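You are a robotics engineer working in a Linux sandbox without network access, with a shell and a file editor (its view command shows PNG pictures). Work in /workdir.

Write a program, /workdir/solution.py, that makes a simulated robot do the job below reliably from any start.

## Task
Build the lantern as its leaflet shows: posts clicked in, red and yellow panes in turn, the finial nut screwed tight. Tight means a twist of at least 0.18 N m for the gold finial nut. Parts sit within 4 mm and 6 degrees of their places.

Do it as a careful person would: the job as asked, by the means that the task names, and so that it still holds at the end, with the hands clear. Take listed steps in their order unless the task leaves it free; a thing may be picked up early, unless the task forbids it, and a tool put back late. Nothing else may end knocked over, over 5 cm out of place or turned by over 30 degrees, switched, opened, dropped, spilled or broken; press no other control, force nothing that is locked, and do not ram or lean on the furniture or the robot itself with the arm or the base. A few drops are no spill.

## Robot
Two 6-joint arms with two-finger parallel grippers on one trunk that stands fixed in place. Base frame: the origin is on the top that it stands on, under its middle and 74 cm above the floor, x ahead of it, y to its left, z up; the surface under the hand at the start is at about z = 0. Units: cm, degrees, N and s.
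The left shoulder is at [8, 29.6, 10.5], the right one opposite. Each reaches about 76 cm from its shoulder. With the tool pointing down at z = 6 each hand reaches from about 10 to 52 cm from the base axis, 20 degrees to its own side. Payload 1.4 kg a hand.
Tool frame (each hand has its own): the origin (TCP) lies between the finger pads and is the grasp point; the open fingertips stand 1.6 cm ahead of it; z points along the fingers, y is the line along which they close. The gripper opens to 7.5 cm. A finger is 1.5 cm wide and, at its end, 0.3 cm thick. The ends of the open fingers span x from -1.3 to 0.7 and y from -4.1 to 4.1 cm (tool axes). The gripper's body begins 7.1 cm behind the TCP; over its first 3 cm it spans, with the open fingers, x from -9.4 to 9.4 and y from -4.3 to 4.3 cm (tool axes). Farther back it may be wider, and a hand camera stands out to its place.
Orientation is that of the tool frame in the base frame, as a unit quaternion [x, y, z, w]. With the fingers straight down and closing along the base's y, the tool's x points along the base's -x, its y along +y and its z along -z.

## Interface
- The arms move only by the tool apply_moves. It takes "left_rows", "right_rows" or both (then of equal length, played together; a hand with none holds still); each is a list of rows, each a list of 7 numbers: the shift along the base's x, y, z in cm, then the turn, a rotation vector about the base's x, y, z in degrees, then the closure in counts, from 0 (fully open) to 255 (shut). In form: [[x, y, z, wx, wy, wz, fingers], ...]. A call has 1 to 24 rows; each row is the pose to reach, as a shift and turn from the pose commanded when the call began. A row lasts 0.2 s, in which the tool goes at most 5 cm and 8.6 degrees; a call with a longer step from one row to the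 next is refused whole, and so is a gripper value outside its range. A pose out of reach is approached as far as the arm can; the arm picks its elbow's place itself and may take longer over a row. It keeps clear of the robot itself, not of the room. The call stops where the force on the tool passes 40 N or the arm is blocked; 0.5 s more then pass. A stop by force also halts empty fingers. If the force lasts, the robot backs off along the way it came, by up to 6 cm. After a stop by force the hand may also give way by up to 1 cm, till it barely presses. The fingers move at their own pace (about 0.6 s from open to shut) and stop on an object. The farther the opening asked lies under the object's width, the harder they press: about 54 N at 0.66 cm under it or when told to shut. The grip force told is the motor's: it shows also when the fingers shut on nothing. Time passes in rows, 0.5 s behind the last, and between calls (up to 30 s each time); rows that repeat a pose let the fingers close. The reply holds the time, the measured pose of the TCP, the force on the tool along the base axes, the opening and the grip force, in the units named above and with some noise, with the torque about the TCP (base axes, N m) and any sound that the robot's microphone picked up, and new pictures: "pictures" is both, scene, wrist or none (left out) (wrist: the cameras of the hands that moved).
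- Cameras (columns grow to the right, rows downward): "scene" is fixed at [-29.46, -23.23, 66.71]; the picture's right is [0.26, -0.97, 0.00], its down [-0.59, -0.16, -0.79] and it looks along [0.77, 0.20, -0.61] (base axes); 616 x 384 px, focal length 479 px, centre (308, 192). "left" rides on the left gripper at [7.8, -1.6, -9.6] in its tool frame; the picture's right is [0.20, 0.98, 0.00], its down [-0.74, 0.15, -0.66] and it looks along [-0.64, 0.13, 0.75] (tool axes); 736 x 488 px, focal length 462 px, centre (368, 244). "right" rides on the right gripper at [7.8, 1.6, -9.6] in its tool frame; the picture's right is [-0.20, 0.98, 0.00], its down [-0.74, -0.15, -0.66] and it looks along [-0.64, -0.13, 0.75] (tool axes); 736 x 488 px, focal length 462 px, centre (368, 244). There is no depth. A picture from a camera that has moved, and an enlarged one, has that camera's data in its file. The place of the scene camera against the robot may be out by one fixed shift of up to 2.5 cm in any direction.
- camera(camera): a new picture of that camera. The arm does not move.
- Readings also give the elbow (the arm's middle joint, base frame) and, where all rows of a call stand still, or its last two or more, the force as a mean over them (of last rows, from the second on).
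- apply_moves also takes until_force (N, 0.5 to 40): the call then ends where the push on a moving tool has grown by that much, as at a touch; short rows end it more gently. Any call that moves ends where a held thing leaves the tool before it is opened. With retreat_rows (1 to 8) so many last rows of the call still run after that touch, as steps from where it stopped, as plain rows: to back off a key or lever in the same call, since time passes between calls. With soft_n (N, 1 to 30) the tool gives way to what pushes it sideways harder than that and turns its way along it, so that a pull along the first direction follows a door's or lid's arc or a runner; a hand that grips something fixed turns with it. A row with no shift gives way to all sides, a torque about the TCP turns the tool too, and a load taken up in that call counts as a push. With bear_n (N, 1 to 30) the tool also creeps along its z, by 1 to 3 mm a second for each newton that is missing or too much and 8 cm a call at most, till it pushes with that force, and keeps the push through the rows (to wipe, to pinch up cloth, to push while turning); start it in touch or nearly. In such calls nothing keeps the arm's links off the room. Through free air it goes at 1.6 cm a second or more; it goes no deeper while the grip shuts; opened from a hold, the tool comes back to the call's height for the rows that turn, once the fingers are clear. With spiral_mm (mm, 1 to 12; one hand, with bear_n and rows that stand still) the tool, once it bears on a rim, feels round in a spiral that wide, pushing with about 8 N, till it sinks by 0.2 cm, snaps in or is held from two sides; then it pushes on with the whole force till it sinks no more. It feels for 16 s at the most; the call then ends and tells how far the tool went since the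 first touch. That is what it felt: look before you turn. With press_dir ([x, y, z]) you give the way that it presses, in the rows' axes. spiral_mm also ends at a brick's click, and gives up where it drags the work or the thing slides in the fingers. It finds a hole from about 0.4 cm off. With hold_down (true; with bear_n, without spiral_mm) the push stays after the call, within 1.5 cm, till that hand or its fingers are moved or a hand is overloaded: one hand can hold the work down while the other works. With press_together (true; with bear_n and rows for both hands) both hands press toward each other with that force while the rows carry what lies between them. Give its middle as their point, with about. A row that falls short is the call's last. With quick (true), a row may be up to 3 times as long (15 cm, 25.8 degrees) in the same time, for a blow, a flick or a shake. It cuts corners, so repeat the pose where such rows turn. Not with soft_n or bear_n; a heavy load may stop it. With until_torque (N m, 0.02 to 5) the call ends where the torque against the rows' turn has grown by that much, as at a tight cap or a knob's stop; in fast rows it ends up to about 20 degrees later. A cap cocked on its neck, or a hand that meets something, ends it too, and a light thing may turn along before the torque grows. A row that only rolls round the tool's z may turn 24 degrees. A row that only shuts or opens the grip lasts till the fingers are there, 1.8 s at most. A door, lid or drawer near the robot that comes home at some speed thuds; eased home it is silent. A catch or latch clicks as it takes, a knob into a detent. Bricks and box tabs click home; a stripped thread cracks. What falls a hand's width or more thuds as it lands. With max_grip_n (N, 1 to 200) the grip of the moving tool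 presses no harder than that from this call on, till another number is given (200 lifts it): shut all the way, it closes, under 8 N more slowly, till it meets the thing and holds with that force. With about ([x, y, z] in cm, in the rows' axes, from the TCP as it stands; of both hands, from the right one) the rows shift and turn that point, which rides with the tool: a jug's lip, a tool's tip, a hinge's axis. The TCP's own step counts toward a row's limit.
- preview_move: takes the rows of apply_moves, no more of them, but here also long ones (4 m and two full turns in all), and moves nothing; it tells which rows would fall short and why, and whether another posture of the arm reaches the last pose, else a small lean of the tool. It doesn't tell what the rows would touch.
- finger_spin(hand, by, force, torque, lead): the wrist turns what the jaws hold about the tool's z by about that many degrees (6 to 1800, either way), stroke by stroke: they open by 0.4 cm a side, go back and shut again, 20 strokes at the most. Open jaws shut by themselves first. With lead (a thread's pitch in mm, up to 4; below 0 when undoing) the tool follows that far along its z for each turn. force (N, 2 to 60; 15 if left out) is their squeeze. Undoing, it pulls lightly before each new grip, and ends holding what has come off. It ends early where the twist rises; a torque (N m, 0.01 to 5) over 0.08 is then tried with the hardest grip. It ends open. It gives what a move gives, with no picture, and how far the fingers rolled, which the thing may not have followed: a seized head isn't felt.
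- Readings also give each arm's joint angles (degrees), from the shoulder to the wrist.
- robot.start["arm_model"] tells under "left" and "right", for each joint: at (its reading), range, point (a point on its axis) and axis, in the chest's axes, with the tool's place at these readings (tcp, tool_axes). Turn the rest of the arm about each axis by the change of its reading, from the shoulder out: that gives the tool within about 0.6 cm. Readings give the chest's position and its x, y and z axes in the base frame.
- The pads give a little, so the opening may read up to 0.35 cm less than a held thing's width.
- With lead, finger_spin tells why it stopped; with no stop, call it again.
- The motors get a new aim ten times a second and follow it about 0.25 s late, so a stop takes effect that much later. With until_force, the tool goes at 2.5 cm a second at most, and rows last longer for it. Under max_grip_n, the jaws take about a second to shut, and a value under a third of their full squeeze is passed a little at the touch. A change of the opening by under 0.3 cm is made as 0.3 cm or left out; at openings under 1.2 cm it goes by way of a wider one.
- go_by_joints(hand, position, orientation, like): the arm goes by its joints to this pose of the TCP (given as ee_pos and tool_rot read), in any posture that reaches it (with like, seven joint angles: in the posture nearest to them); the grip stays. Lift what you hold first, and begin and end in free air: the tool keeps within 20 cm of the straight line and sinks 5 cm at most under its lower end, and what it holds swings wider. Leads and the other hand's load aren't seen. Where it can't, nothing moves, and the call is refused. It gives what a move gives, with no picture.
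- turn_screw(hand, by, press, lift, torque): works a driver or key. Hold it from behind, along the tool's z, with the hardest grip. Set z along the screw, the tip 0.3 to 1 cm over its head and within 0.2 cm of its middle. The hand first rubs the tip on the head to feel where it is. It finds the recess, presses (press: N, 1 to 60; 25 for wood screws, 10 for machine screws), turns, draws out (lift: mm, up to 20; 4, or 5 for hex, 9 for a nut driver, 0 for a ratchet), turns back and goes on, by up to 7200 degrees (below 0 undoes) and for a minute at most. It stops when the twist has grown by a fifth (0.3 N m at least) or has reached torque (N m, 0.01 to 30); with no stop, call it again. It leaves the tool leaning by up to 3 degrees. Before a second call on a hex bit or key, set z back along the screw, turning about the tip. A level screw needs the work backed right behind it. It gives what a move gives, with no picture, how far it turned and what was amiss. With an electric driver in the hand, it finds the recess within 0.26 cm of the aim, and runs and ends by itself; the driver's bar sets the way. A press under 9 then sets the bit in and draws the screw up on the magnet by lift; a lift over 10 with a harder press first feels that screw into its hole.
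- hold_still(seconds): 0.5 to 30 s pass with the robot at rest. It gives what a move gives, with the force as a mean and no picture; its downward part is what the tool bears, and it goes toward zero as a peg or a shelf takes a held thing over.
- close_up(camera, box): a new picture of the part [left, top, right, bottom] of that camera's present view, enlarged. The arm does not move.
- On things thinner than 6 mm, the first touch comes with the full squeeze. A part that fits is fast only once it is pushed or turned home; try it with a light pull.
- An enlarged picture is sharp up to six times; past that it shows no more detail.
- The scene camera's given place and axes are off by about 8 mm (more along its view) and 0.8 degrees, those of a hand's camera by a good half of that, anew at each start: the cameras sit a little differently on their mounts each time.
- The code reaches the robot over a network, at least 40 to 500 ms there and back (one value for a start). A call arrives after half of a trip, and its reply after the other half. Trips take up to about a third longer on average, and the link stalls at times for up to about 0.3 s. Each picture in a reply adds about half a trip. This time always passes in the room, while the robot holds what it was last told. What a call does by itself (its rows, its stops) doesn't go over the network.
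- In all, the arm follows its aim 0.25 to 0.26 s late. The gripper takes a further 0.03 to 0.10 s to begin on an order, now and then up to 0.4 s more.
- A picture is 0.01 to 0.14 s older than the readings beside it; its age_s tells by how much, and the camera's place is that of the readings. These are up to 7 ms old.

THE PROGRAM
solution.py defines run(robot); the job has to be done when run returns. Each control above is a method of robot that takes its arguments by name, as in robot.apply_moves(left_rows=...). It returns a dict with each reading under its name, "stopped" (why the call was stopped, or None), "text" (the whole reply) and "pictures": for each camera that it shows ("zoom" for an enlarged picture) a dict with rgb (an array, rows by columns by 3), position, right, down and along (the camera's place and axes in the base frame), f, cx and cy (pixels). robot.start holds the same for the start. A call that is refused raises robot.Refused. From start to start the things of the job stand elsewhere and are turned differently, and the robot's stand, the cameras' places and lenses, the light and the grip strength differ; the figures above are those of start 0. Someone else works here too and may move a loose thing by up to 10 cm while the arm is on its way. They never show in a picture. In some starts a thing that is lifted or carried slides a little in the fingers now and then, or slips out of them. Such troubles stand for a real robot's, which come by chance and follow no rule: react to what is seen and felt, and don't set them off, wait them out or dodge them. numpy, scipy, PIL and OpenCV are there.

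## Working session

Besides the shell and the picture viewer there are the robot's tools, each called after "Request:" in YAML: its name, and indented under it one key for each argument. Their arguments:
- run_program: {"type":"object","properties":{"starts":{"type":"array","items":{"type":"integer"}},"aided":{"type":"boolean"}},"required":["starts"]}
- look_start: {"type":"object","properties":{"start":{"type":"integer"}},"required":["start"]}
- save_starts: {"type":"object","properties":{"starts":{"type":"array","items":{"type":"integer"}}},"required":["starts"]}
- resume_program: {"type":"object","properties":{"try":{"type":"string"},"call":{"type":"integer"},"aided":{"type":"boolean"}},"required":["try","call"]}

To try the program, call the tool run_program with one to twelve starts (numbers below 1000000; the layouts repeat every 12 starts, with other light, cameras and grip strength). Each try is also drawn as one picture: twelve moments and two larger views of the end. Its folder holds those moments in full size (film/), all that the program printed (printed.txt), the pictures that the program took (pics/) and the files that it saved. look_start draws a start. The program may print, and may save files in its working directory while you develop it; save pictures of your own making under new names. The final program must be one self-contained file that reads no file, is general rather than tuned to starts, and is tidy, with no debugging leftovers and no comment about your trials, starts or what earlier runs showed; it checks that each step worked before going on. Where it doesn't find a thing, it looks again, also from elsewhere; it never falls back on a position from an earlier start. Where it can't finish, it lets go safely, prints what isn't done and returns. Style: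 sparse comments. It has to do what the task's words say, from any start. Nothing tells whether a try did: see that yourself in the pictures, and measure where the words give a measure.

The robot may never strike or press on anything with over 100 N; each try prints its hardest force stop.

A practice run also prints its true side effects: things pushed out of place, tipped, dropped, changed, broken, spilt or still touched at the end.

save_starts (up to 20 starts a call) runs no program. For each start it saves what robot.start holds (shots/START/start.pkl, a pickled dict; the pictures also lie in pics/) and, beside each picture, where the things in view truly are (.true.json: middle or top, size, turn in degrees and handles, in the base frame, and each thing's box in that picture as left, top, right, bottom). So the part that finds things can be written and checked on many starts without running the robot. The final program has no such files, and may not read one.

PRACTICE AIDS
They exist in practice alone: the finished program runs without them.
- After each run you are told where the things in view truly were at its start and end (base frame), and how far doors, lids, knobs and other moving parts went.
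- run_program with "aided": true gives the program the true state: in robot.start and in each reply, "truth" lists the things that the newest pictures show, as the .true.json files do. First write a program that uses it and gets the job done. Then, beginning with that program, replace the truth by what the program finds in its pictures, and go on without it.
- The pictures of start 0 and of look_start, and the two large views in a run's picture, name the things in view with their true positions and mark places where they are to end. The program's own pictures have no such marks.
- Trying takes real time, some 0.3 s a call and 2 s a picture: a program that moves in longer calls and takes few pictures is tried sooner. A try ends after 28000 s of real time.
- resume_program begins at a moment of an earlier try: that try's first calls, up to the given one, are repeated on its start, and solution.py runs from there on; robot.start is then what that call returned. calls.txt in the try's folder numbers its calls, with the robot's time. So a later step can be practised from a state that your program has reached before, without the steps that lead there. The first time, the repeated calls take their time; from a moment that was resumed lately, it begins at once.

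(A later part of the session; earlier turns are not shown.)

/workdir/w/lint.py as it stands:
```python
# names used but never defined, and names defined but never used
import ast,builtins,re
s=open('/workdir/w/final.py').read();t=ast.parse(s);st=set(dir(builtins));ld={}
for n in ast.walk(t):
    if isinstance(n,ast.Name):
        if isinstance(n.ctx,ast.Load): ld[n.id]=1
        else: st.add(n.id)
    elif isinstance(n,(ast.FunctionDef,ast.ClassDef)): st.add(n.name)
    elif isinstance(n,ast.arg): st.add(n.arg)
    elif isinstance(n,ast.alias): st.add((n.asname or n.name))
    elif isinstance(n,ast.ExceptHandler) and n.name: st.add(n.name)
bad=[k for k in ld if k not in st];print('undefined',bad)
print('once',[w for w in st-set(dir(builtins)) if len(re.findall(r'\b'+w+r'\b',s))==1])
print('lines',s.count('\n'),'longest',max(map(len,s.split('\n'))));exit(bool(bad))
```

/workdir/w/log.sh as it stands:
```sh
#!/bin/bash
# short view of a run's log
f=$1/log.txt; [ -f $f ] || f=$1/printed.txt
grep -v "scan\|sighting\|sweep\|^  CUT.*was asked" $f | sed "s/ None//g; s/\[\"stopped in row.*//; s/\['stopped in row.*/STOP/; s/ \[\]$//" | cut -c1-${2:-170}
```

View /tmp/m.png

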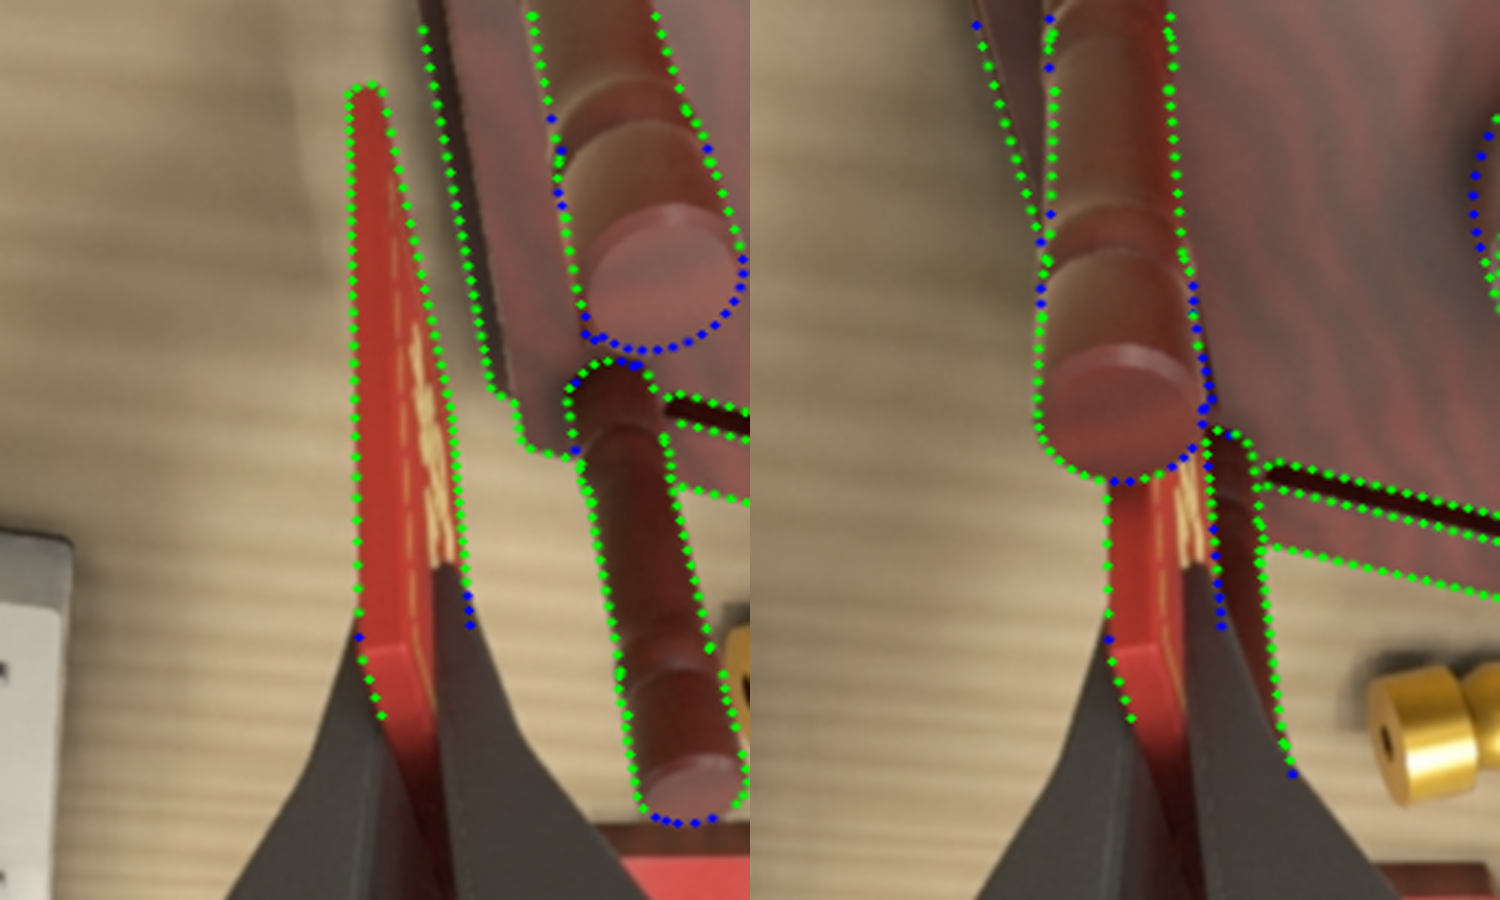

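```bash
cd /workdir && w/log.sh runs/047_start346 190 | grep -A52 "^RED  \[ 26.3" | tail -32 | sed 's/ all [0-9.:]*//g' | cut -c1-150; sed -n '402,404p;470,482p' runs/047_start346/calls.txt | cut -c1-260
```

```text
  [446] before slid: 0.90:220/0.64:30 | 0.91:224/0.50:36 palm(0.6,0.3) palm(0.4,0.1) red(3.6,2.7) base(0.2,0.0)
  [446] fix base: 0.90:219/0.69:41 | 0.92:222/1.00:40 palm(0.7,0.3) palm(0.3,0.0) red(0.0,0.0) base(0.2,0.0)
  miss [0.47 5.81]
  [450] fix base: 0.89:213/0.62:20 | 0.92:223/0.95:38 palm(1.0,0.2) palm(0.3,0.0) red(0.3,0.2) base(0.4,0.0)
  miss [0.29 0.82]
  [458] lower 0.7 at [-0.03  0.05  1.24] right lag [-0.3 -0.9  6.7] F [-3.7 -1.7 24. ] tq [ 0.1  -0.07  0.  ] w 0.33
  [461] fix base: 0.93:204/0.44:33 | 0.91:224/1.00:49 palm(0.5,0.1) palm(0.3,0.0) red(2.0,1.5) base(0.1,0.1)
  miss [0.04 1.23]
  [469] lower 0.7 at [0.43 0.15 1.19] right lag [4.3 2.2 5.9] F [ 1.  -1.6 11.6] tq [-0.05  0.16 -0.04] w 0.33
  [474] fix base: 0.92:196/0.84:36 | 0.91:224/0.51:36 palm(0.5,0.2) palm(0.2,0.1) red(2.8,2.2) base(0.2,0.0)
  miss [0.41 1.42]
  [482] lower 0.7 at [-0.   -0.06  1.18] right lag [16.3  8.8 10.4] F [-1.7 -0.3 20.8] tq [ 0.19 -0.47 -0.03] w 0.33
  [487] fix base: 0.91:194/0.79:28 | 0.90:221/1.00:41 palm(0.9,0.1) palm(0.4,0.1) red(5.9,3.9) base(0.3,0.2)
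  miss [0.25 3.91]
  [491] fix base: 0.91:184/0.58:24 | 0.92:222/0.97:36 palm(0.7,0.1) palm(0.1,0.1) red(0.1,0.2) base(0.2,0.0)
  miss [0.3  0.55]
  [494] lower 0.7 at [0.12 0.02 1.2 ] right lag [0.5 0.9 6.4] F [-3.  -2.4 18.2] tq [0.04 0.02 0.01] w 0.33
Setback: the red does not go in
  review base 0.87 [0.2 0.1] [0.9 1.  0.9 0.7 1.  0.8 0.7 0.9 0.9]
  review pane rack 0.84 [0.1 0.1] [0.8 1.  1.  1. ]
  review post rack 0.89 [0.4 0.1] [0.9]
  review roof 0.86 [0.1 0.1] [0.9]
  review nut 0.85 [0.1 0.5] [0.9]
CHECKPOINT 523 t=705
  [526] lower -0.1 at [ 0.17  0.12 -0.04] right lag [ 1.9 -2.1  3.9] F [1.6 0.4 3.5] tq [-0.08  0.02  0.03] w 0.33
CHECKPOINT 528 t=716
RED DETOUR [34.  4.  0.] -2.9 left lean 5.0 5.0
  [533] glance red: 1.00:70 palm(11.4,0.8) red(10.9,13.9)
  [535] fix red: 1.00:151 palm(11.2,1.2) red(10.9,13.4)
  [538] fix red: 1.00:165 palm(1.4,0.2) red(1.0,0.4)
  [541] touch [0.   0.14 0.38] left lag [ 0.1  1.7 -2. ] F [ 1.3 -0.4  1.3] tq [0.07 0.01 0.05] w 6.83
  [542] touch [ 0.13 -0.06  0.26] left lag [ 1.4  1.  -1.7] F [-5.7  3.6 -0.5] tq [ 0.02 -0.05 -0.01] w 6.83
402 561.1 s apply_moves
403 561.9 s apply_moves
404 563.5 s apply_moves
470 617.7 s apply_moves
471 618.5 s apply_moves
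472 619.3 s apply_moves
473 619.4 s camera
474 619.5 s camera
475 620.8 s apply_moves
476 621.6 s apply_moves
477 622.4 s apply_moves
478 623.1 s apply_moves
479 623.9 s apply_moves
480 624.7 s apply_moves
481 625.5 s apply_moves
482 627.1 s apply_moves
```

```bash
cd /workdir && wc -l src/*.py && cat w/build.sh && cat w/r.sh && cat w/x.sh
```

```text
   142 src/a_kin.py
    88 src/b_shapes.py
   308 src/c_vision.py
   460 src/d_arm.py
   168 src/e_find.py
   260 src/e_plan.py
   279 src/f_survey.py
   555 src/g_job.py
    11 src/h_run.py
  2271 total
#!/bin/bash
# the final file: the sources without their debugging lines
cd /workdir; cat src/*.py | grep -v '#D$' > w/final.py; python3 -m py_compile w/final.py && python3 w/lint.py && cp w/final.py solution.py
#!/bin/bash
# r.sh RUN N [driver]: build for resume from checkpoint N of RUN
cd /workdir; python3 - <<P > w/state.py
import base64,zlib
print('STATE=',repr(base64.b64encode(zlib.compress(open('runs/$1/s%04d.pkl'%$2,'rb').read())).decode()));print('STATE_N=$2')
P
w/x.sh w/state.py ${3:-w/x6.py}
#!/bin/bash
# build an experiment: src + aids + given files
cd /workdir; cat src/*.py w/aid.py "$@" > solution.py; python3 -m py_compile solution.py
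```

```bash
cd /workdir && cat src/d_arm.py
```

```text
# ------------------------------------------------------------ keeping clear

# Upright bodies of each thing: half sizes in x and y, bottom, top, corner radius. The widest ones are six-sided.
BULK = {
    "base": [(9.2, 9.2, 0, DECK, 9.2), (0.4, 0.4, 0, 14.3, 0.4)],
    "roof": [(9.2, 9.2, 0, 1.5, 9.2), (5.5, 5.5, 0, 2.1, 5.5), (3, 3, 0, 2.9, 3), (1.8, 1.8, 0, 3.7, 1.8)],
    "post": [(0.68, 0.68, 0, 9, 0.68)], "red": [(2.55, 0.2, 0, 9.1, 0)], "yellow": [(2.55, 0.2, 0, 9.1, 0)],
    "ring": [(2.07, 2.07, 0, 4.4, 2.07)], "nut": [(1.4, 1.4, 0, 3.7, 1.4)],
    "post rack": [(6, 9.5, 0, 2, 0)], "pane rack": [(8, 9.5, 0, 2, 0)],
    "trunk": [(5.3, 5.3, 0, 11, 5.3), (3, 3, 0, 150, 3)], "shoulder": [(5, 5, 0, 15, 5), (5.5, 10, 0, 1, 0), (5.5, 11, 4, 6, 3)]}
BIG = ("base", "roof", "post rack", "pane rack")
PANE_BALLS = [(x, 0, z, 0.35) for x in np.linspace(-2.25, 2.25, 6) for z in np.linspace(0.35, 8.7, 8)]
CARGO = {kind: np.array(balls, float) for kind, balls in {
    "post": [(0, 0, z, 0.7) for z in np.linspace(0.7, 8.3, 9)], "red": PANE_BALLS, "yellow": PANE_BALLS,
    "ring": [(*p, 1) for p in lathe([(1, 1.2), (3.4, 1.2)], 6)], "nut": [(0, 0, 1, 1.5), (0, 0, 2.5, 1.2)],
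    "roof": [(*p, 0.8) for p in np.r_[lathe([(0.7, 8.4)], 30), lathe([(0.7, 5.5), (0.7, 2.5)], 12)]]}.items()}
FINGER_BALLS = np.array([
    (x, t / 2, z, max(t / 2, 0.25)) for z, back, front, t, n in [
        (1.35, -0.6, 0.3, 0.35, 3), (0.8, -1.1, 0.45, 0.45, 3), (0.2, -1.7, 0.45, 0.55, 4), (-0.5, -2.4, 0.35, 0.7, 4),
        (-1.3, -3.1, 0.2, 0.9, 4), (-2.2, -4, 0, 1.2, 4), (-3.2, -5, -0.2, 1.5, 4), (-4.3, -6.3, -0.4, 1.9, 4),
        (-5.6, -8.8, -0.6, 2.2, 5)] for x in np.linspace(back, front, n)])
HAND_BALLS = np.array([(x, y, -7.9, 1.7) for x in (-8, -5.6, -3.2, -0.8) for y in (-5, -2.6, 0, 2.6, 5)]
                      + [(-4.4, 0, z, 3.5) for z in (-11, -14, -17, -20)] + [(x, 0, -12, 1.5) for x in (1, 3.5, 6)])
EASY = rad([(-88, -50, 40, 5, -64, -111), (88, 50, 150, 82, 64, 111)])
LEVER = np.array([45, 42, 35, 22, 18, 12])


def gap_to(thing, P):
    """Distance of points from a thing's bodies."""
    X = np.abs(apply(inv(thing.world()), P.reshape(-1, 3)) + (0, 0, 100)) - (0, 0, 100)
    best = np.full(len(X), 99.)
    for hx, hy, z0, z1, r in BULK[thing.kind]:
        a, b = X[:, 0] - hx + r, X[:, 1] - hy + r
        side = np.hypot(np.maximum(a, 0), np.maximum(b, 0)) + np.minimum(np.maximum(a, b), 0) - r
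        if r > 9:
            side = np.maximum(0.866 * X[:, 0] + 0.5 * X[:, 1], X[:, 1]) - 0.88 * r
        end = np.maximum(z0 - X[:, 2], X[:, 2] - z1)
        best = np.minimum(best, np.hypot(np.maximum(side, 0), np.maximum(end, 0)) + np.minimum(np.maximum(side, end), 0))
    return best.reshape(P.shape[:-1])


def extent(things):
    """Corners of boxes round the things."""
    return np.concatenate([apply(t.world(), block(2 * hx, 2 * hy, z0, z1)) for t in things for hx, hy, z0, z1, _ in BULK[t.kind]])


def fence_round(points):
    return ConvexHull(np.asarray(points)[:, :2]).equations


def inside(fence, P):
    return -(P[..., :2] @ fence[:, :2].T + fence[:, 2]).max(-1)


class Room:
    """What is known to stand about, and the fences within which nothing else does."""

    def __init__(self, robot):
        self.arms = [Arm(robot, name, self) for name in HANDS]
        self.left, self.right = self.arms
        self.things, self.lost, self.seats = [], [], []
        self.fixed = [Node("trunk", np.eye(4))] + [Node("shoulder", pose(arm.root * (1, 1, 0))) for arm in self.arms]
        self.home = []
        for arm in self.arms:
            P, r = arm.balls(arm.q[None])
            self.home.append(np.concatenate([P[0] + r[:, None] * d for d in lathe([(0, 1)], 8)]))
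        self.home = np.concatenate(self.home)
        self.kit, self.floor, self.whim = np.zeros((0, 3)), 14.3, 0
        self.widen([])

    def widen(self, things):
        """Takes the ground under these things into the fences."""
        for thing in things:
            hx, hy, _, _, r = BULK[thing.kind][0]
            rim = lathe([(0, r + 2.5)], 12) if r else rounded(2 * hx + 5, 2 * hy + 5, 2.5, 0, 1)
            self.kit = np.r_[self.kit, apply(thing.world(), rim)]
        ground, low = np.r_[self.kit, block(20, 52, 0, 1, (2, 0))], self.home[self.home[:, 2] < 20]
        self.ground_fence, self.low_fence = fence_round(ground), fence_round(np.r_[ground, low[low[:, 0] > 25]])
        self.sides = (self.kit[:, 1] + 2).min(initial=-43.3), (self.kit[:, 1] - 2).max(initial=45)
        self.high_fence = fence_round(np.r_[self.kit, self.home, block(30, 78, 0, 1), block(1, 50, 0, 1, (58, 0))])

    def of(self, *kinds):
        return [t for t in self.things if t.kind in kinds]

    def obstacles(self):
        """All that stands about; a big thing that is lost counts where it was last seen."""
        return self.things + self.fixed + [t for t in self.lost if t.chain()[-1].kind in BIG and t.place.any()]

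    def family(self, thing):
        return [t for t in self.things if thing in t.chain()]

    def lose(self, part):
        """Notes that a part is not where it was thought to be."""
        part.attach(None)
        self.things.remove(part)
        self.lost.append(part)
        self.unseat(part)

    def unseat(self, part):
        for seat in self.seats:
            if seat.part is part:
                seat.part = None

    def other(self, arm):
        return self.right if arm is self.left else self.left

    def in_sight(self):
        return self.things + [n for arm in self.arms for n in (arm.hand, arm.camera, *arm.fingers)]


# -------------------------------------------------------------------- arms

class Arm:
    """One arm. Its readings differ from the truth: `hand` is the best estimate of the true tool pose."""

    def __init__(self, robot, name, room):
        self.robot, self.name, self.room = robot, name, room
        self.root = np.add(robot.start["arm_model"][name]["point"][0], robot.start["chest position"])
        self.root[2] = robot.start["chest position"][2]
        self.hand = Node("palm", np.eye(4))
        self.fingers = [Node("finger", np.eye(4), self.hand) for _ in range(2)]
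        self.zero, self.tool, self.shift, self.skew = np.zeros(6), np.eye(4), np.zeros(3), np.eye(3)
        self.held, self.span, self.closure = None, 0, 0
        self.lens = np.array([robot.start["pictures"][name][k] for k in ("cx", "cy", "f")])
        self.read(robot.start)
        self.command, self.ahead = self.reading.copy(), deg(self.q[0])
        self.mount = inv(self.reading) @ camera_pose(robot.start["pictures"][name])
        self.camera = Node("lens", self.mount, self.hand)
        self.random, self.clicked = np.random.default_rng(1), False

    def read(self, reply):
        get = lambda key: np.array(reply[f"{self.name}_{key}"], float)
        self.reading = pose(get("ee_pos"), Rotation.from_quat(get("tool_rot")).as_matrix())
        self.width, self.force, self.torque = float(get("width")), get("contact_force"), get("ft_torque")
        self.put(inverse(self.root, self.reading)[0])
        for finger, s in zip(self.fingers, (1, -1)):
            finger.T = pose((0, s * self.width / 2, 0), np.diag([1., s, 1]))

    def put(self, q):
        self.q, self.hand.T = q, self.true(q)[0]

    def true(self, q):
        T, joints = forward(self.root, q + self.zero)
        T = T @ self.tool
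        return pose(T[..., :3, 3] + self.shift, self.skew @ T[..., :3, :3]), joints

    def trust(self):
        """Keeps what a fit found about the hand's pose."""
        T = self.true(self.q)[0]
        self.shift = self.shift + self.hand.place - T[:3, 3]
        self.skew = expm(logm(self.hand.T[:3, :3] @ T[:3, :3].T @ self.skew))

    def solve(self, T):
        return inverse(self.root, pose(T[..., :3, 3] - self.shift, self.skew.T @ T[..., :3, :3]) @ inv(self.tool), self.zero)

    def to_read(self, T):
        """What the readings will show when the tool is truly at T."""
        return forward(self.root, self.solve(T)[0])[0]

    def balls(self, q, width=None, cargo=True):
        """Balls that fill the arm and what it carries; the arm's own big ones come first."""
        T, joints = self.true(q)
        width = self.width if width is None else width
        F = FINGER_BALLS + (0, width / 2, 0, 0)
        local = [[(*self.mount[:3, 3] - 1.2 * self.mount[:3, 2], 2.6)], HAND_BALLS, F, F * (1, -1, 1, 1)]
        if cargo and self.held:
            local.append(np.c_[apply(self.held.T, CARGO[self.held.kind][:, :3]), CARGO[self.held.kind][:, 3]])
        local = np.concatenate(local)
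        shoulder, elbow, pitch, wrist = joints
        limbs = [a + s * (b - a) for a, b, ss in ((shoulder, elbow, (0.5, 0.75, 1)), (elbow, pitch, (0.2, 0.4, 0.6, 0.8, 1)),
                                                  (pitch, wrist, (0.5, 1))) for s in ss]
        limbs.append(wrist + 6.5 * unit(np.cross(wrist - pitch, np.cross(UP, shoulder - self.root))))
        P = np.concatenate([np.stack(limbs, -2), apply(T, local[:, :3])], -2)
        return P, np.r_[np.full(len(limbs), 4.), local[:, 3]]

    def clearance(self, q, width=None, cargo=True, skip=(), beside=None):
        """For each posture the room around the arm in cm, less a share that grows away from the fingertips.

        beside: postures of the other arm to reckon with, if not its present one.
        """
        if len(q) > 500:
            return np.concatenate([self.clearance(half, width, cargo, skip, beside) for half in np.array_split(q, 2)])
        P, r = self.balls(q, width, cargo)
        room, big = self.room, r > 1.45
        grown = r + 0.8 * big
        gap = P[..., 2] - room.floor + 0.5 * (r < 0.27)
        for thing in room.obstacles():
            if thing not in skip and self.hand not in thing.chain():
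                E = extent([thing])
                near = (np.abs(P - (E.max(0) + E.min(0)) / 2) < np.ptp(E, axis=0) / 2 + grown[:, None] + 4).all(-1)
                gap[near] = np.minimum(gap[near], gap_to(thing, P[near]))
        ground, low, high = (inside(fence, P) for fence in (room.ground_fence, room.low_fence, room.high_fence))
        z = P[..., 2]
        fence = np.min([np.maximum(ground, z - 6.5), np.maximum(low + np.maximum(z - 8, 0) / 3, z - 21), high], 0) + 2
        fence[:, :3] = 99
        elbow_y = P[:, 2, 1] - np.outer((0, 4), np.cos(q[:, 1] + q[:, 2]) * np.sin(q[:, 0]))
        elbow_in = np.minimum(elbow_y - room.sides[0], room.sides[1] - elbow_y).min(0) - 4.2 - 3.5 * np.abs(np.cos(q[:, 0]))
        wrist_out = ((P[:, 9] - self.root) * turn(2, q[:, 0])[:, :, 0]).sum(1)
        upper, lens = unit(P[:, 2] - P[:, 0]), P[:, 11] - P[:, 2]
        lens_out = norm(lens - upper * np.clip((lens * upper).sum(1), -UPPER, 0)[:, None], axis=1) - 6.3
        gap = np.minimum(gap, fence) - grown
        gap = np.min([np.where(big | (gap > 0), gap, 10 * gap).min(-1), 4 * elbow_in, wrist_out - 6, 3 * lens_out], 0)
        other = room.other(self)
        for posture in [other.q] if beside is None else beside:
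            Q, s = other.balls(posture[None])
            mine, theirs = (np.flatnonzero((k > 1.75) | (np.arange(len(k)) % 4 == 0)) for k in (r, s))
            between = cdist(P[:, mine].reshape(-1, 3), Q[0, theirs]) - s[theirs]
            gap = np.minimum(gap, (between.min(1).reshape(len(q), -1) - r[mine]).min(1) - 2.5)
        return gap

    def connect(self, ends):
        """Postures from one end to the other, clear of everything and high where they can be; or None."""
        tight = np.minimum(self.clearance(ends) - 0.25, 1.5)

        def free(a, b):
            q = a + np.linspace(0, 1, int(norm((b - a) * LEVER) / 1.3) + 2)[:, None] * (b - a)
            need = np.minimum(1.5, (tight + 0.12 * norm((q[:, None] - ends) * LEVER, axis=2)).min(1))
            return all((self.clearance(q[k::3]) > need[k::3]).all() for k in range(min(3, len(q))))

        if norm((ends[1] - ends[0]) * LEVER) < 12 and free(*ends):
            return ends
        for scatter in (0.25, 0.5):
            s = np.clip(self.random.uniform(-0.3, 1.3, (400, 1)), 0, 1).repeat(6, 1)
            s[::3, 0] = self.random.permutation(s[::3, 0])
            q = ends[0] + s * (ends[1] - ends[0]) + self.random.normal(0, scatter, (400, 6)) * self.random.uniform(0.1, 1, (400, 1))
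            q = np.clip(q, LOW + 0.08, HIGH - 0.08)[(np.abs(q[:, 4]) < 1.3) & (q[:, 2] > 0.6)]
            q = np.r_[ends, q[self.clearance(q) > 2]]
            low = np.clip(16.5 - self.lowest(q), 0, 12) / 3
            cost = (norm((q[:, None] - q) * LEVER, axis=2) + 3) * (1 + np.maximum(low[:, None], low))
            checked = set()
            for _ in range(40):
                before = dijkstra(cost, indices=1, return_predecessors=True)[1]
                if before[0] < 0:
                    break
                path = [0]
                while path[-1] != 1:
                    path.append(before[path[-1]])
                for a, b in zip(path, path[1:]):
                    if (a, b) not in checked and not free(q[a], q[b]):
                        cost[a, b] = cost[b, a] = 0
                        break
                    checked.add((a, b))
                else:
                    return q[path]

    def way_out(self, q):
        """Short steps from a posture to one that is high up and has room around it."""
        way, gap = [q], self.clearance(q[None])[0]
        while len(way) < 25 and (gap < 2.5 or self.lowest(way[-1][None])[0] < 16):
            q = way[-1] + 2 * unit(self.random.normal(size=(80, 6))) / LEVER
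            room = deg(np.minimum(q - LOW, HIGH - q).min(1))
            gaps = np.minimum(self.clearance(q), self.clearance((q + way[-1]) / 2) + 0.2)
            score = np.where((gaps > min(gap - 0.05, 1.5)) & (room > 2), 2 * np.minimum(gaps, 3) + self.lowest(q), -np.inf)
            if not np.isfinite(score.max()):
                break
            way.append(q[np.argmax(score)])
            gap = gaps[np.argmax(score)]
        return np.array(way)

    def route(self, goal):
        path = self.connect(np.array([self.q, goal]))
        if path is not None:
            return path
        for _ in range(3):
            out, back = self.way_out(self.q), self.way_out(goal)
            path = self.connect(np.array([out[-1], back[-1]]))
            if path is not None:
                return np.r_[out[:-1], path, back[-2::-1]]
        raise Trouble(f"no clear way for the {self.name} arm")

    def play(self, poses, **options):
        """Runs the commanded poses as rows; tells whether all of them ran."""
        poses = list(poses)
        while poses:
            cm, degrees = apart(self.command, poses[0])
            poses[:1] = line(self.command, poses[0], int(max(cm / 4.5, degrees / 8)) + 1)
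            part, poses = poses[:24], poses[24:]
            rows = [[*(T[:3, 3] - self.command[:3, 3]).tolist(), *deg(logm(T[:3, :3] @ self.command[:3, :3].T)).tolist(),
                     self.closure] for T in part]
            self.reply = self.robot.apply_moves(**{self.name + "_rows": rows}, **options)
            for arm in self.room.arms:
                arm.read(self.reply)
            self.clicked |= any(word in self.reply["text"] for word in ("snap", "click"))
            cut = bool(self.reply["stopped"]) or "out of reach" in self.reply["text"]
            cm, degrees = apart(self.reading, part[-1])
            lost = cut or cm > 2.5 or degrees > 8 or "now the measured" in self.reply["text"]
            self.command = self.reading.copy() if lost else part[-1].copy()
            on_cut(self) if cut else 0  #D
            if self.held and self.closure == 255:
                self.check_hold()
            if cut:
                return False
        return True

    def check_hold(self):
        """If the part has slipped out, opens the fingers at once: they may have shut on something else."""
        if "left the tool" in self.reply["text"]:
            self.read(self.robot.hold_still(seconds=1))
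        if self.width < self.span / 2:
            part, self.held = self.held, None
            self.room.lose(part)
            self.jaws(self.span + 1.5)
            raise Trouble(f"the {part.kind} slipped out of the fingers")

    def travel(self, T, midway=None, path=None):
        """Through free air to the true pose T. midway is called before the hand comes down among the things."""
        if apart(self.hand.T, T)[0] > 12:
            self.shift, self.skew = np.zeros(3), np.eye(3)
        goal, room = self.solve(T)
        if room < 0:
            raise Trouble(f"out of the {self.name} arm's reach")
        path, q = self.route(goal) if path is None else path, []
        path[0], path[-1], self.command = self.q, goal, self.reading.copy()
        for a, b in zip(path, path[1:]):
            fine = forward(self.root, a + np.linspace(0, 1, 41)[:, None] * (b - a))[0]
            steps = np.array([apart(A, B) for A, B in zip(fine, fine[1:])]).max(0) * 40
            n = int(max(steps / (3.6, 7.5))) + 1
            q += list(a + np.arange(1, n + 1)[:, None] / n * (b - a))
        k = max(np.flatnonzero(self.lowest(np.array(q)) > 11.5), default=-1) + 1
        poses = forward(self.root, np.array(q))[0]
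        for leg, then in ((poses[:k], midway), (poses[k:], None)) if midway and 0 < k < len(q) else ((poses, None),):
            if not self.play(leg):
                raise Trouble(f"the {self.name} arm was stopped on its way")
            if then:
                then()

    def travel_to_one(self, poses, midway=None):
        """To the first of these poses that there is a way to; tells whether there was one."""
        for _ in range(3):
            if not len(poses):
                break
            try:
                path = self.route(self.solve(poses[0])[0])
            except Trouble:
                poses = poses[norm(poses[:, :3, 3] - poses[0, :3, 3], axis=1) > 8]
            else:
                self.travel(poses[0], midway, path)
                return True
        return False

    def parking(self):
        return pose(self.root * (1, 1, 0) + rz(self.ahead) @ (21, 0, 33), pointing(self.ahead, 45))

    def rise(self):
        """Straight up from the start pose, and into parking."""
        self.slide(pose(self.hand.place * (1, 1, 0) + (0, 0, 18.5), pointing(0, 16)))
        self.park()

    def park(self):
        if apart(self.hand.T, self.parking())[0] > 3:
            self.travel(self.parking())
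        if not self.held and self.closure < 255:
            self.jaws(0)

    def make_room(self):
        """Parks, or else goes to the nearest posture that leaves the other arm a way to its parking."""
        other, q = self.room.other(self), self.random.uniform(*EASY, (6000, 6))
        q = q[self.lowest(q) > 15.5]
        q = q[self.clearance(q, beside=np.linspace(other.q, other.solve(other.parking())[0], 7)) > 2]
        q = q[np.argsort(norm((q - self.q) * LEVER, axis=1))]
        self.travel_to_one(np.r_[self.parking()[None], self.true(q)[0]])

    def slide(self, T, step=1.5, **options):
        """Straight to the true pose T."""
        goal = self.to_read(T)
        cm, degrees = apart(self.command, goal)
        return self.play(line(self.command, goal, int(max(cm / step, degrees / 6)) + 1), **options)

    def nudge(self, d, step=1.5, **options):
        """Shifts the commanded pose."""
        return self.play(line(self.command, shifted(self.command, d), int(norm(d) / step) + 1), **options)

    def swing(self, T, centre, degrees, **options):
        """Round an upright axis, to the true pose T turned by so many degrees."""
        angles = np.linspace(self.turned(T), degrees, int(abs(degrees - self.turned(T)) / 7) + 2)[1:]
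        return self.play(self.to_read(orbit(T, centre, angles)), **options)

    def turned(self, T):
        return deg(logm(self.hand.T[:3, :3] @ T[:3, :3].T)[2])

    def lag(self):
        """How much higher the tool stands than it is told to."""
        return self.reading[2, 3] - self.command[2, 3]

    def settle(self, T, within=0.08, tries=3):
        """To the true pose T, making up for the joints' give; tells whether nothing stopped it."""
        for _ in range(tries):
            goal = self.to_read(T)
            miss, twist = goal[:3, 3] - self.reading[:3, 3], logm(goal[:3, :3] @ self.reading[:3, :3].T)
            if norm(miss) < within and deg(norm(twist)) < 1:
                break
            aim = pose(self.command[:3, 3] + miss, expm(twist) @ self.command[:3, :3])
            self.play(line(self.command, aim, int(max(norm(miss), deg(norm(twist)) / 4)) + 1))
            if self.reply["stopped"]:
                return False
        return True

    def steady(self, T):
        """Like settle, but finer, and for the lower end of the held part."""
        goal, tip = self.to_read(T), self.held.T[:3, 3]
        for _ in range(7):
            miss, twist = apply(goal, tip) - apply(self.reading, tip), logm(goal[:3, :3] @ self.reading[:3, :3].T)
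            askew = deg(norm(twist)) > 1
            if norm(miss * (1, 1, 0.5)) < 0.06 and not askew:
                break
            R = expm(twist * askew) @ self.command[:3, :3]
            aim = pose(apply(self.command, tip) + 0.7 * miss - R @ tip, R)
            if not self.play(line(self.command, aim, int(max(norm(miss), deg(norm(twist)) / 4)) + 1)):
                break

    def jaws(self, width, **options):
        self.closure = int(round(255 * np.clip(1 - width / 7.5, 0, 1)))
        self.play([self.command], **options)

    def look(self, around=None):
        """A picture from the hand's camera, enlarged round some points if they are given."""
        if around is not None:
            C = apply(inv(self.camera.world()), around)
            uv = self.lens[:2] + self.lens[2] * C[:, :2] / np.maximum(C[:, 2:], 1)
            size = 2 * self.lens[:2]
            half = size / 2 * np.clip(((np.ptp(uv, axis=0) + 30) / size).max(), 0.2, 1)
            middle = np.clip((uv.min(0) + uv.max(0)) / 2, half, size - half)
            if half[0] < 0.4 * size[0]:
                box = np.r_[np.ceil(middle - half), np.floor(middle + half)].astype(int).tolist()
                return View(self.robot.close_up(camera=self.name, box=box)["pictures"]["zoom"], self.camera)
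        return View(self.robot.camera(camera=self.name)["pictures"][self.name], self.camera)

    def sees(self, T, points, wide=False):
        """For each pose of the hand, which points are in its picture and not behind its shut or wide open fingers."""
        C = apply(inv(T @ self.camera.T), points)
        u, v = np.moveaxis(self.lens[:2] + self.lens[2] * C[..., :2] / np.maximum(C[..., 2:], 1), -1, 0)
        edge = np.where(np.abs(u - 368) < 85, 410, 140) if wide else np.minimum(150 + np.abs(u - 380), 420)
        return (C[..., 2] > 3) & (u > 30) & (u < 700) & (v > 30) & (v < edge)

    def lowest(self, q):
        P, r = self.balls(q)
        return (P[..., 2] - r).min(1)

    def lookouts(self, point):
        """Some postures from which the point is in the picture."""
        q = self.random.uniform(*EASY, (30000, 6))
        T = self.true(q)[0]
        seen = (self.sees(T, [point]) | self.sees(T, [point], True))[:, 0]
        return q[seen & (T[:, 2, 3] > 5) & (T[:, 0, 3] > 0) & (norm(T[:, :3, 3] - point, axis=1) < 48)][:2000]

    def viewpoints(self, point, distances=(24, 34), pixel=(368, 120), sway=(90, 20), n=3000):
        """Reachable, clear poses from which the point shows near this pixel."""
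        rnd = self.random
        R = (pointing(heading(point - self.root) + rnd.uniform(-100, 100, n), rnd.uniform(-30, 60, n))
             @ turn(0, rnd.normal(0, 0.25, n)))
        uv = (np.array(pixel) + rnd.uniform(-1, 1, (n, 2)) * sway - self.lens[:2]) / self.lens[2]
        sight = apply(self.camera.T, unit(np.c_[uv, np.ones(n)]) * rnd.uniform(*distances, (n, 1)))
        T = pose(point - np.einsum("nij,nj->ni", R, sight), R)
        q, room = self.solve(T)
        ok = (room > 6) & (np.abs(q[:, 4]) < 1.2)
        T, q = T[ok], q[ok]
        ok = self.clearance(q) > 2 if len(q) else []
        return T[ok], q[ok]
```

```bash
cd /workdir && sed -n 1,290p src/g_job.py
```

```text
# ----------------------------------------------------------------- handling

# Points that the watching hand should see, from the mouth of each seat.
SIGHTS = {"post": [(0, 0, 0.2), (0, 0, 0.9), (0, 0, 2), (0, 0, 5)], "ring": [(0, 0, -6), (0, 0, -0.5), (0, 0, 0.5), (0, 0, 2)],
          "red": [(x, 0, z) for x in (-2.2, 2.2) for z in (0.3, 1, 4, 8)], "nut": [(0, 0, z) for z in (-0.4, 0.5, 1.5, 3)],
          "roof": [(0, 0, -7), *lathe([(1.5, 10)], 6), *lathe([(-11, 10)], 3)]}
SIGHTS["yellow"] = SIGHTS["red"]
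IN_GRIP_PUSH, THUMB_PUSH, TWIST, PITCH = 26, 40, 0.3, 0.125
ASIDE = 0.17 * np.array([(0, 0), (1, 0), (-1, 0), (0, 1), (0, -1), (1, 1), (-1, -1), (1, -1), (-1, 1)])


def in_grip(part):
    """What is known of a part's pose in the fingers: it can slide and swing between them."""
    A = np.kron(np.eye(2), part.T[:3, :3])
    cov = np.linalg.inv(A.T @ spread([0.2, 0.04, 0.2], [0.7, 0.5, 0.7]) @ A)
    about, pinch = part.T[1, :3], inv(part.T)[:3, 3]
    sway = rad(3) * np.r_[np.cross(pinch, about), about]
    cov[5, 5] += rad(4) ** 2 * (part.kind == "roof")
    return part.T.copy(), np.linalg.inv(cov + np.outer(sway, sway))


def trace_slide(fit, part):
    """Fits anew a part that has slid or swung far in the fingers."""
    start, tried = fit.free[part][0], []
    for T in (pose(R=ry(sway)) @ start @ pose((0, 0, slide)) for sway in (0, -9, 9, -18, 18) for slide in (0, -0.8, 0.8, 1.6)):
        part.T = T
        share, length = Fit([(view, [part]) for view, _ in fit.looks], {part: in_grip(part)}, fit.things).refine((0.5, 0.25)).support()
        tried.append((share * length / (length + 8), part.T))
    part.T = max(tried, key=lambda trial: trial[0])[1]
    fit.free[part] = in_grip(part)
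    fit.refine((0.5, 0.25, 0.15))


class Job:
    def __init__(self, robot):
        self.robot, self.room = robot, Room(robot)
        self.survey, self.base, self.steps, self.plan, self.fumbles = Survey(self.room), None, [], None, 0

    def fix(self, arms, anchor, cm, loose=None, glance=False):
        """Looks with these hands and refines their poses, the anchor's and those of the parts on it or in a hand."""
        family = self.room.family(anchor)
        held = [arm.held for arm in arms if arm.held]
        free = {arm.hand: (arm.hand.T.copy(), spread(0.4 * cm, 0.6 * cm)) for arm in arms}
        free.update({part: in_grip(part) for part in held})
        free.update({part: (part.rest, spread(0.3, 4) if part is loose else spread(0.1, 1)) for part in family if part.parent})
        free[anchor] = resting(anchor, 0.4 * cm, 12 * cm) if anchor.kind == "nut" or anchor.axis[2] < 0.9 else resting(anchor, 0.15, 0.6)
        around = np.concatenate([extent([t]) + d for t in family + held for d in (-1.5, 1.5)])
        fit = Fit([(arm.look(around), family + held) for arm in arms], free, self.room.in_sight())
        before = {node: node.T for node in free}
        keep(self, fit)  #D
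        coarse = Fit([(view, family) for view, _ in fit.looks], free, fit.things)
        fit.best_of(lambda: fit.refine([c for c in (1.2, 0.8, 0.5) if c <= cm] + [0.25, 0.15]),
                    lambda: coarse.rough(1.5 * cm) and fit.refine())
        for part in held:
            if fit.support([part])[0] < 0.6 and not glance:
                report(self, fit, "before slid")  #D
                trace_slide(fit, part)
        report(self, fit, ("glance " if glance else "fix ") + anchor.kind)  #D
        (share, length), least = fit.support(family), 0.55 if cm > 0.5 else 0.45
        wrong = any(s < least - 0.1 and n > 25 for s, n in (fit.support(family, view) for view, _ in fit.looks))
        if glance or wrong or share < least or length < 15:
            for node, T in before.items():
                node.T = T
            if wrong or not glance:
                raise Trouble(f"the {anchor.kind} is not seen where it was")
        for arm in arms:
            arm.trust()
        return fit

    def glance(self, arm, anchor):
        """A check on the way that the anchor is still there."""
        return lambda: arm.sees(arm.hand.T, extent([anchor])).any() and self.fix([arm], anchor, 1.2, glance=True)

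    def vantage(self, arm, work, q, points):
        """Rates postures q of the other arm for watching the points while this arm goes through the postures work."""
        other = self.room.other(arm)
        T, gap = other.true(q)[0], other.clearance(q, 7.5, beside=[*work, arm.q])
        eye = (T @ other.camera.T)[:, :3, 3]
        shut, wide = other.sees(T, points), other.sees(T, points, True)
        shown = np.where((wide.sum(1) > shut.sum(1))[:, None], wide, shut)
        sight = points + unit(eye[:, None] - points)[:, None] * np.arange(1, 22, 0.4)[:, None, None]
        B, r = arm.balls(work[-1:], cargo=False)
        coarse = sight[:, ::2]
        shown &= (cdist(coarse.reshape(-1, 3), B[0]) > r + 0.2).all(1).reshape(coarse.shape[:3]).all(1)
        for thing in self.room.things:
            if arm.hand not in thing.chain() and norm(thing.place - points[0]) < 30:
                shown &= (gap_to(thing, sight) > 0.1).all(1) | (gap_to(thing, points) < 0)
        way, across = unit(points.mean(0) - eye), arm.true(work[-1])[0][:3, 1]
        score = (8 * shown.mean(1) + 4 * np.minimum(np.abs(way @ across), 0.8) - norm(points.mean(0) - eye, axis=1) / 20
                 - 2 * np.abs(way[:, 2] + 0.55) + np.minimum(gap, 3.5) / 2 + np.minimum(other.lowest(q), 16) / 5
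                 - 2 * np.maximum(np.abs(q[:, 0]) - 1, 0))
        return score - (gap < 2) * (14 - 3 * gap), gap > 1.8

    def watch(self, arm, anchor, points, poses):
        """Sets the other hand where its camera sees the points while this one works at the poses, if there is a way."""
        other, work = self.room.other(arm), arm.solve(np.array(poses))[0]
        q = other.lookouts(points.mean(0))
        q = np.r_[other.q[None], q[np.argsort(-other.clearance(q, 7.5, beside=work[-1:]))[:200]]]
        score, safe = self.vantage(arm, work, q, points)
        for scatter in (0.2, 0.15, 0.1):
            more = np.repeat(q[np.argsort(-score)[:15]], 10, 0) + other.random.normal(0, scatter, (150, 6))
            more = np.clip(more, *EASY)
            q, score, safe = (np.concatenate(x) for x in zip((q, score, safe), (more, *self.vantage(arm, work, more, points))))
        order = np.argsort(-score)
        T = other.true(q[order[safe[order]]])[0]
        print("  watch", len(T), score.max().round(1), (T[:1] @ other.camera.T)[:, :3, 3].round(), deg(q[order[0]]).round())  #D
        there = other.travel_to_one(T, self.glance(other, anchor))
        if there and other.sees(other.hand.T, points, True).sum() > other.sees(other.hand.T, points).sum():
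            other.jaws(7.5)
        return there

    def spares(self, planner, many=False):
        kind = planner.part.kind
        if kind in ("ring", "roof", "nut"):
            return planner.table_seats(many)
        free = [seat for seat in self.room.seats if seat.takes(planner.part)]
        slots = [seat.twin() for seat in free if seat.holder is self.base and many and kind != "post"]
        flat = planner.table_seats(many) if planner.part.parent is None else []
        return slots + flat + [seat for seat in free if seat.holder is not self.base]

    def best_move(self, parts, seat):
        """Of these parts the one to take for the seat, and the plan for its next move; or None."""
        planners = [Planner(self.room, part) for part in parts]
        plans = [planner.direct(seat) for planner in planners]
        for many in (False, True):
            for k, planner in enumerate(planners if max((plan.score for plan in plans), default=0) < 2 else []):
                plan = planner.detour(seat, self.spares(planner, many))
                if plan and plan.score - 3 > plans[k].score:
                    plans[k] = plan._replace(score=plan.score - 3)
        moves = [(part, plan) for part, plan in zip(parts, plans) if plan.score > -np.inf]
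        return max(moves, key=lambda move: move[1].score, default=None)

    def choose(self, seat):
        """The next move for this seat. Parts that lie about or are at a stopover come before those in the racks.

        A part on the table that the fingers can't get at is first shoved into the open; then there is no move yet.
        A slot that no pane can be brought to gets one from another slot.
        """
        parts = [part for part in self.room.of(seat.kind) if part not in [s.part for s in self.steps]]
        about = [part for part in parts if part.parent in (None, self.base)]
        move = self.best_move(about, seat) if self.fumbles < 3 else None
        self.fumbles %= 3
        if not move and any(self.shove(part) for part in about if part.parent is None):
            return None
        move = move or self.best_move([part for part in parts if part not in about], seat)
        if not move and parts and seat.kind in PRINT:
            move = self.best_move([s.part for s in self.steps if s.kind == seat.kind and s.part], seat)
        if not move:
            raise Trouble(f"no way to grasp the {seat.kind} and bring it in" if parts else f"no {seat.kind} is to be seen")
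        return move

    def shove(self, part):
        """Pushes a part toward open table with the shut fingertips; tells whether there was a way to."""
        push = Planner(self.room, part).shove()
        if not push:
            return False
        arm, T, shift = push
        print("SHOVE", part.kind, arm.name, T[:3, 3], shift)  #D
        self.park(self.room.other(arm))
        arm.jaws(0)
        arm.travel(backed(shifted(T, 0.4 * UP), 5))
        if arm.slide(shifted(T, 0.8 * UP), 0.8, until_force=20):
            arm.settle(shifted(T, 0.6 * UP), 0.15, 2)
            self.touch(arm, lambda d=(0, 0, 0): shifted(T, d), 0)
            arm.nudge(max(arm.lag() - 0.1, 0) * UP)
            arm.nudge(shift, 0.5, until_force=20)
            show(arm, f"shoved {(arm.hand.T - T)[:3, 3].round(1)}")  #D
        part.T = shifted(part.T, (arm.hand.T - T)[:3, 3] * (1, 1, 0))
        arm.slide(shifted(arm.hand.T, 3 * UP - 0.7 * unit(shift)))
        self.room.lose(part)
        self.look_over()
        return True

    def look_over(self):
        self.park(*self.room.arms)
        self.survey.review()

    def onward(self, arm, seats):
        """A new plan for the part that is already in the hand: into one of these seats, a spare one, or onto the table."""
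        planner = Planner(self.room, arm.held)
        for seats in (seats, self.spares(planner), self.spares(planner, True), planner.table_seats(True, (30, 60, 90))):
            plans = [planner.as_held(arm, self.plan.hold, s) for s in seats if not s.part]
            if plans and max(plan.score for plan in plans) > -np.inf:
                return max(plans, key=lambda plan: plan.score)
        raise Trouble(f"no place to bring the {arm.held.kind} to")

    def approach(self, part, plan):
        """Brings the open hand before the part, whose frame is first turned into the like one that the plan means."""
        arm, anchor, spin = plan.arm, part.chain()[-1], inv(part.world()) @ plan.pick @ inv(plan.grasp)
        part.T, part.rest = part.T @ spin, part.rest @ spin
        self.park(self.room.other(arm))
        arm.jaws(plan.hold.opening)
        arm.travel(backed(plan.pick, 5), self.glance(arm, anchor))
        self.fix([arm], anchor, 1.2)
        if arm.solve(np.array([backed(part.world() @ plan.grasp, cm) for cm in (0, 1.5)]))[1].min() < 1:
            raise Trouble(f"the {part.kind} lies otherwise than planned")

    def grasp(self, part, plan):
        arm, hold, goal = plan.arm, plan.hold, lambda d=(0, 0, 0): shifted(part.world() @ plan.grasp, d)
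        self.approach(part, plan)
        try:
            if not (arm.slide(backed(goal(), 1.5)) and arm.settle(backed(goal(), 1.5), 0.15, 1)):
                raise Trouble(f"the hand was stopped near the {part.kind}")
            seen = self.fix([arm], part.chain()[-1], 0.5).support([part])[0]
            feels = bool(hold.low) and not part.parent
            if not arm.settle(goal(feels * (0.7 - hold.low) * UP), 0.1, 3):
                raise Trouble(f"the hand was stopped at the {part.kind}")
            if feels:
                self.touch(arm, goal, hold.low)
            if arm.lag() > 0.5:
                arm.nudge((arm.lag() - 0.2) * UP)
            arm.jaws(0, max_grip_n=hold.grip)
            show(arm, "closed")  #D
            if not max(hold.width - 0.5, 0.15) < arm.width < hold.width + 0.4:
                if seen < 0.4:
                    self.room.lose(part)
                raise Trouble(f"the fingers did not get the {part.kind}")
        except Trouble:
            self.withdraw(plan)
            raise

    def take(self, part, plan):
        arm = plan.arm
        self.fumbles += 1
        self.grasp(part, plan)
        self.fumbles = 0
        self.room.unseat(part)
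        part.attach(arm.hand)
        part.T[1, 3] -= apply(part.T, (0, 0, plan.hold.height))[1]
        arm.held, arm.span = part, arm.width
        arm.nudge((0, 0, 3), 0.7)

    def withdraw(self, plan):
        plan.arm.jaws(plan.hold.opening)
        plan.arm.slide(backed(plan.arm.hand.T, 5))

    def aim(self, part, plan):
        """A function that gives the tool's pose with the part at a shift from its seat."""
        seat = plan.seat
        now = inv(seat.node.world()) @ plan.place @ part.T
        wanted = min(seat.poses, key=lambda T: apart(T, now)[1])
        if seat.holder and TURNS[part.kind] > 6:
            wanted = wanted @ pose(R=rz(heading((inv(wanted) @ now)[:3, 0])))
        return lambda d=(0, 0, 0): shifted(seat.node.world() @ wanted @ inv(part.T), d)

    def sight(self, arm, holder, cm):
        """Both hands look at the held part and at where it is to go."""
        fit = self.fix([arm, self.room.other(arm)], holder, cm)
        if fit.support([arm.held])[0] < 0.4:
            raise Trouble(f"the {arm.held.kind} is not seen well in the fingers")

    def hover(self, plan, goal, aside=(0, 0)):
        """Brings the part just over the mouth of its seat, or a little aside of it; gives the goal so shifted."""
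        arm, over = plan.arm, plan.seat.shifts()[-1]
        for _ in range(4):
            arm.settle(goal(over), 0.1, 2)
            before = arm.hand.place - goal(over)[:3, 3]
            self.sight(arm, plan.seat.holder, 0.5)
            print("  miss", np.round(apart(arm.hand.T, goal(over)), 2), true_of(self, arm.held), true_of(self, plan.seat.holder))  #D
            if norm(arm.hand.place - goal(over)[:3, 3] - before) < 0.25 and apart(arm.hand.T, goal(over))[1] < 2:
                break
        aside = rz(heading(arm.hand.place - self.room.other(arm).camera.place))[:, :2] @ aside
        arm.steady(goal(over + aside))
        return lambda d=(0, 0, 0): goal(aside + d)

    def lower(self, arm, goal, z, step=0.4, **options):
        """Lowers the part to z over its seat; tells whether it followed."""
        force = arm.force[2]
        ran = arm.nudge(goal((0, 0, z))[:3, 3] - arm.hand.place, step, **options)
        show(arm, f"lower {z:.1f} at {(arm.hand.T - goal())[:3, 3].round(2)}")  #D
        return ran and (arm.hand.T - goal())[2, 3] - z < (0.45 if arm.force[2] - force < 4 else 0.28)

    def seek(self, arm, goal):
        """Feels round for the rod with a part that hangs on it, for as long as the part sinks; tells whether it is down."""
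        heights = [np.inf, (arm.hand.T - goal())[2, 3]]
        while 0.5 < heights[-1] < heights[-2] - 0.5:
            arm.play([arm.command] * 2, bear_n=10, spiral_mm=4, press_dir=[0, 0, -1])
            show(arm, f"seek at {(arm.hand.T - goal())[:3, 3].round(2)}")  #D
            arm.command = arm.reading.copy()
            heights.append((arm.hand.T - goal())[2, 3])
        return heights[-1] < 0.5

    def enter(self, plan, goal):
        """Lowers the part into its seat. After a miss it aims aside, first along the watching camera's sight."""
        arm, seat = plan.arm, plan.seat
        arm.clicked = False
        for aside in ASIDE * (1.7 if seat.kind == "roof" else 1):
            aimed = self.hover(plan, goal, aside)
```

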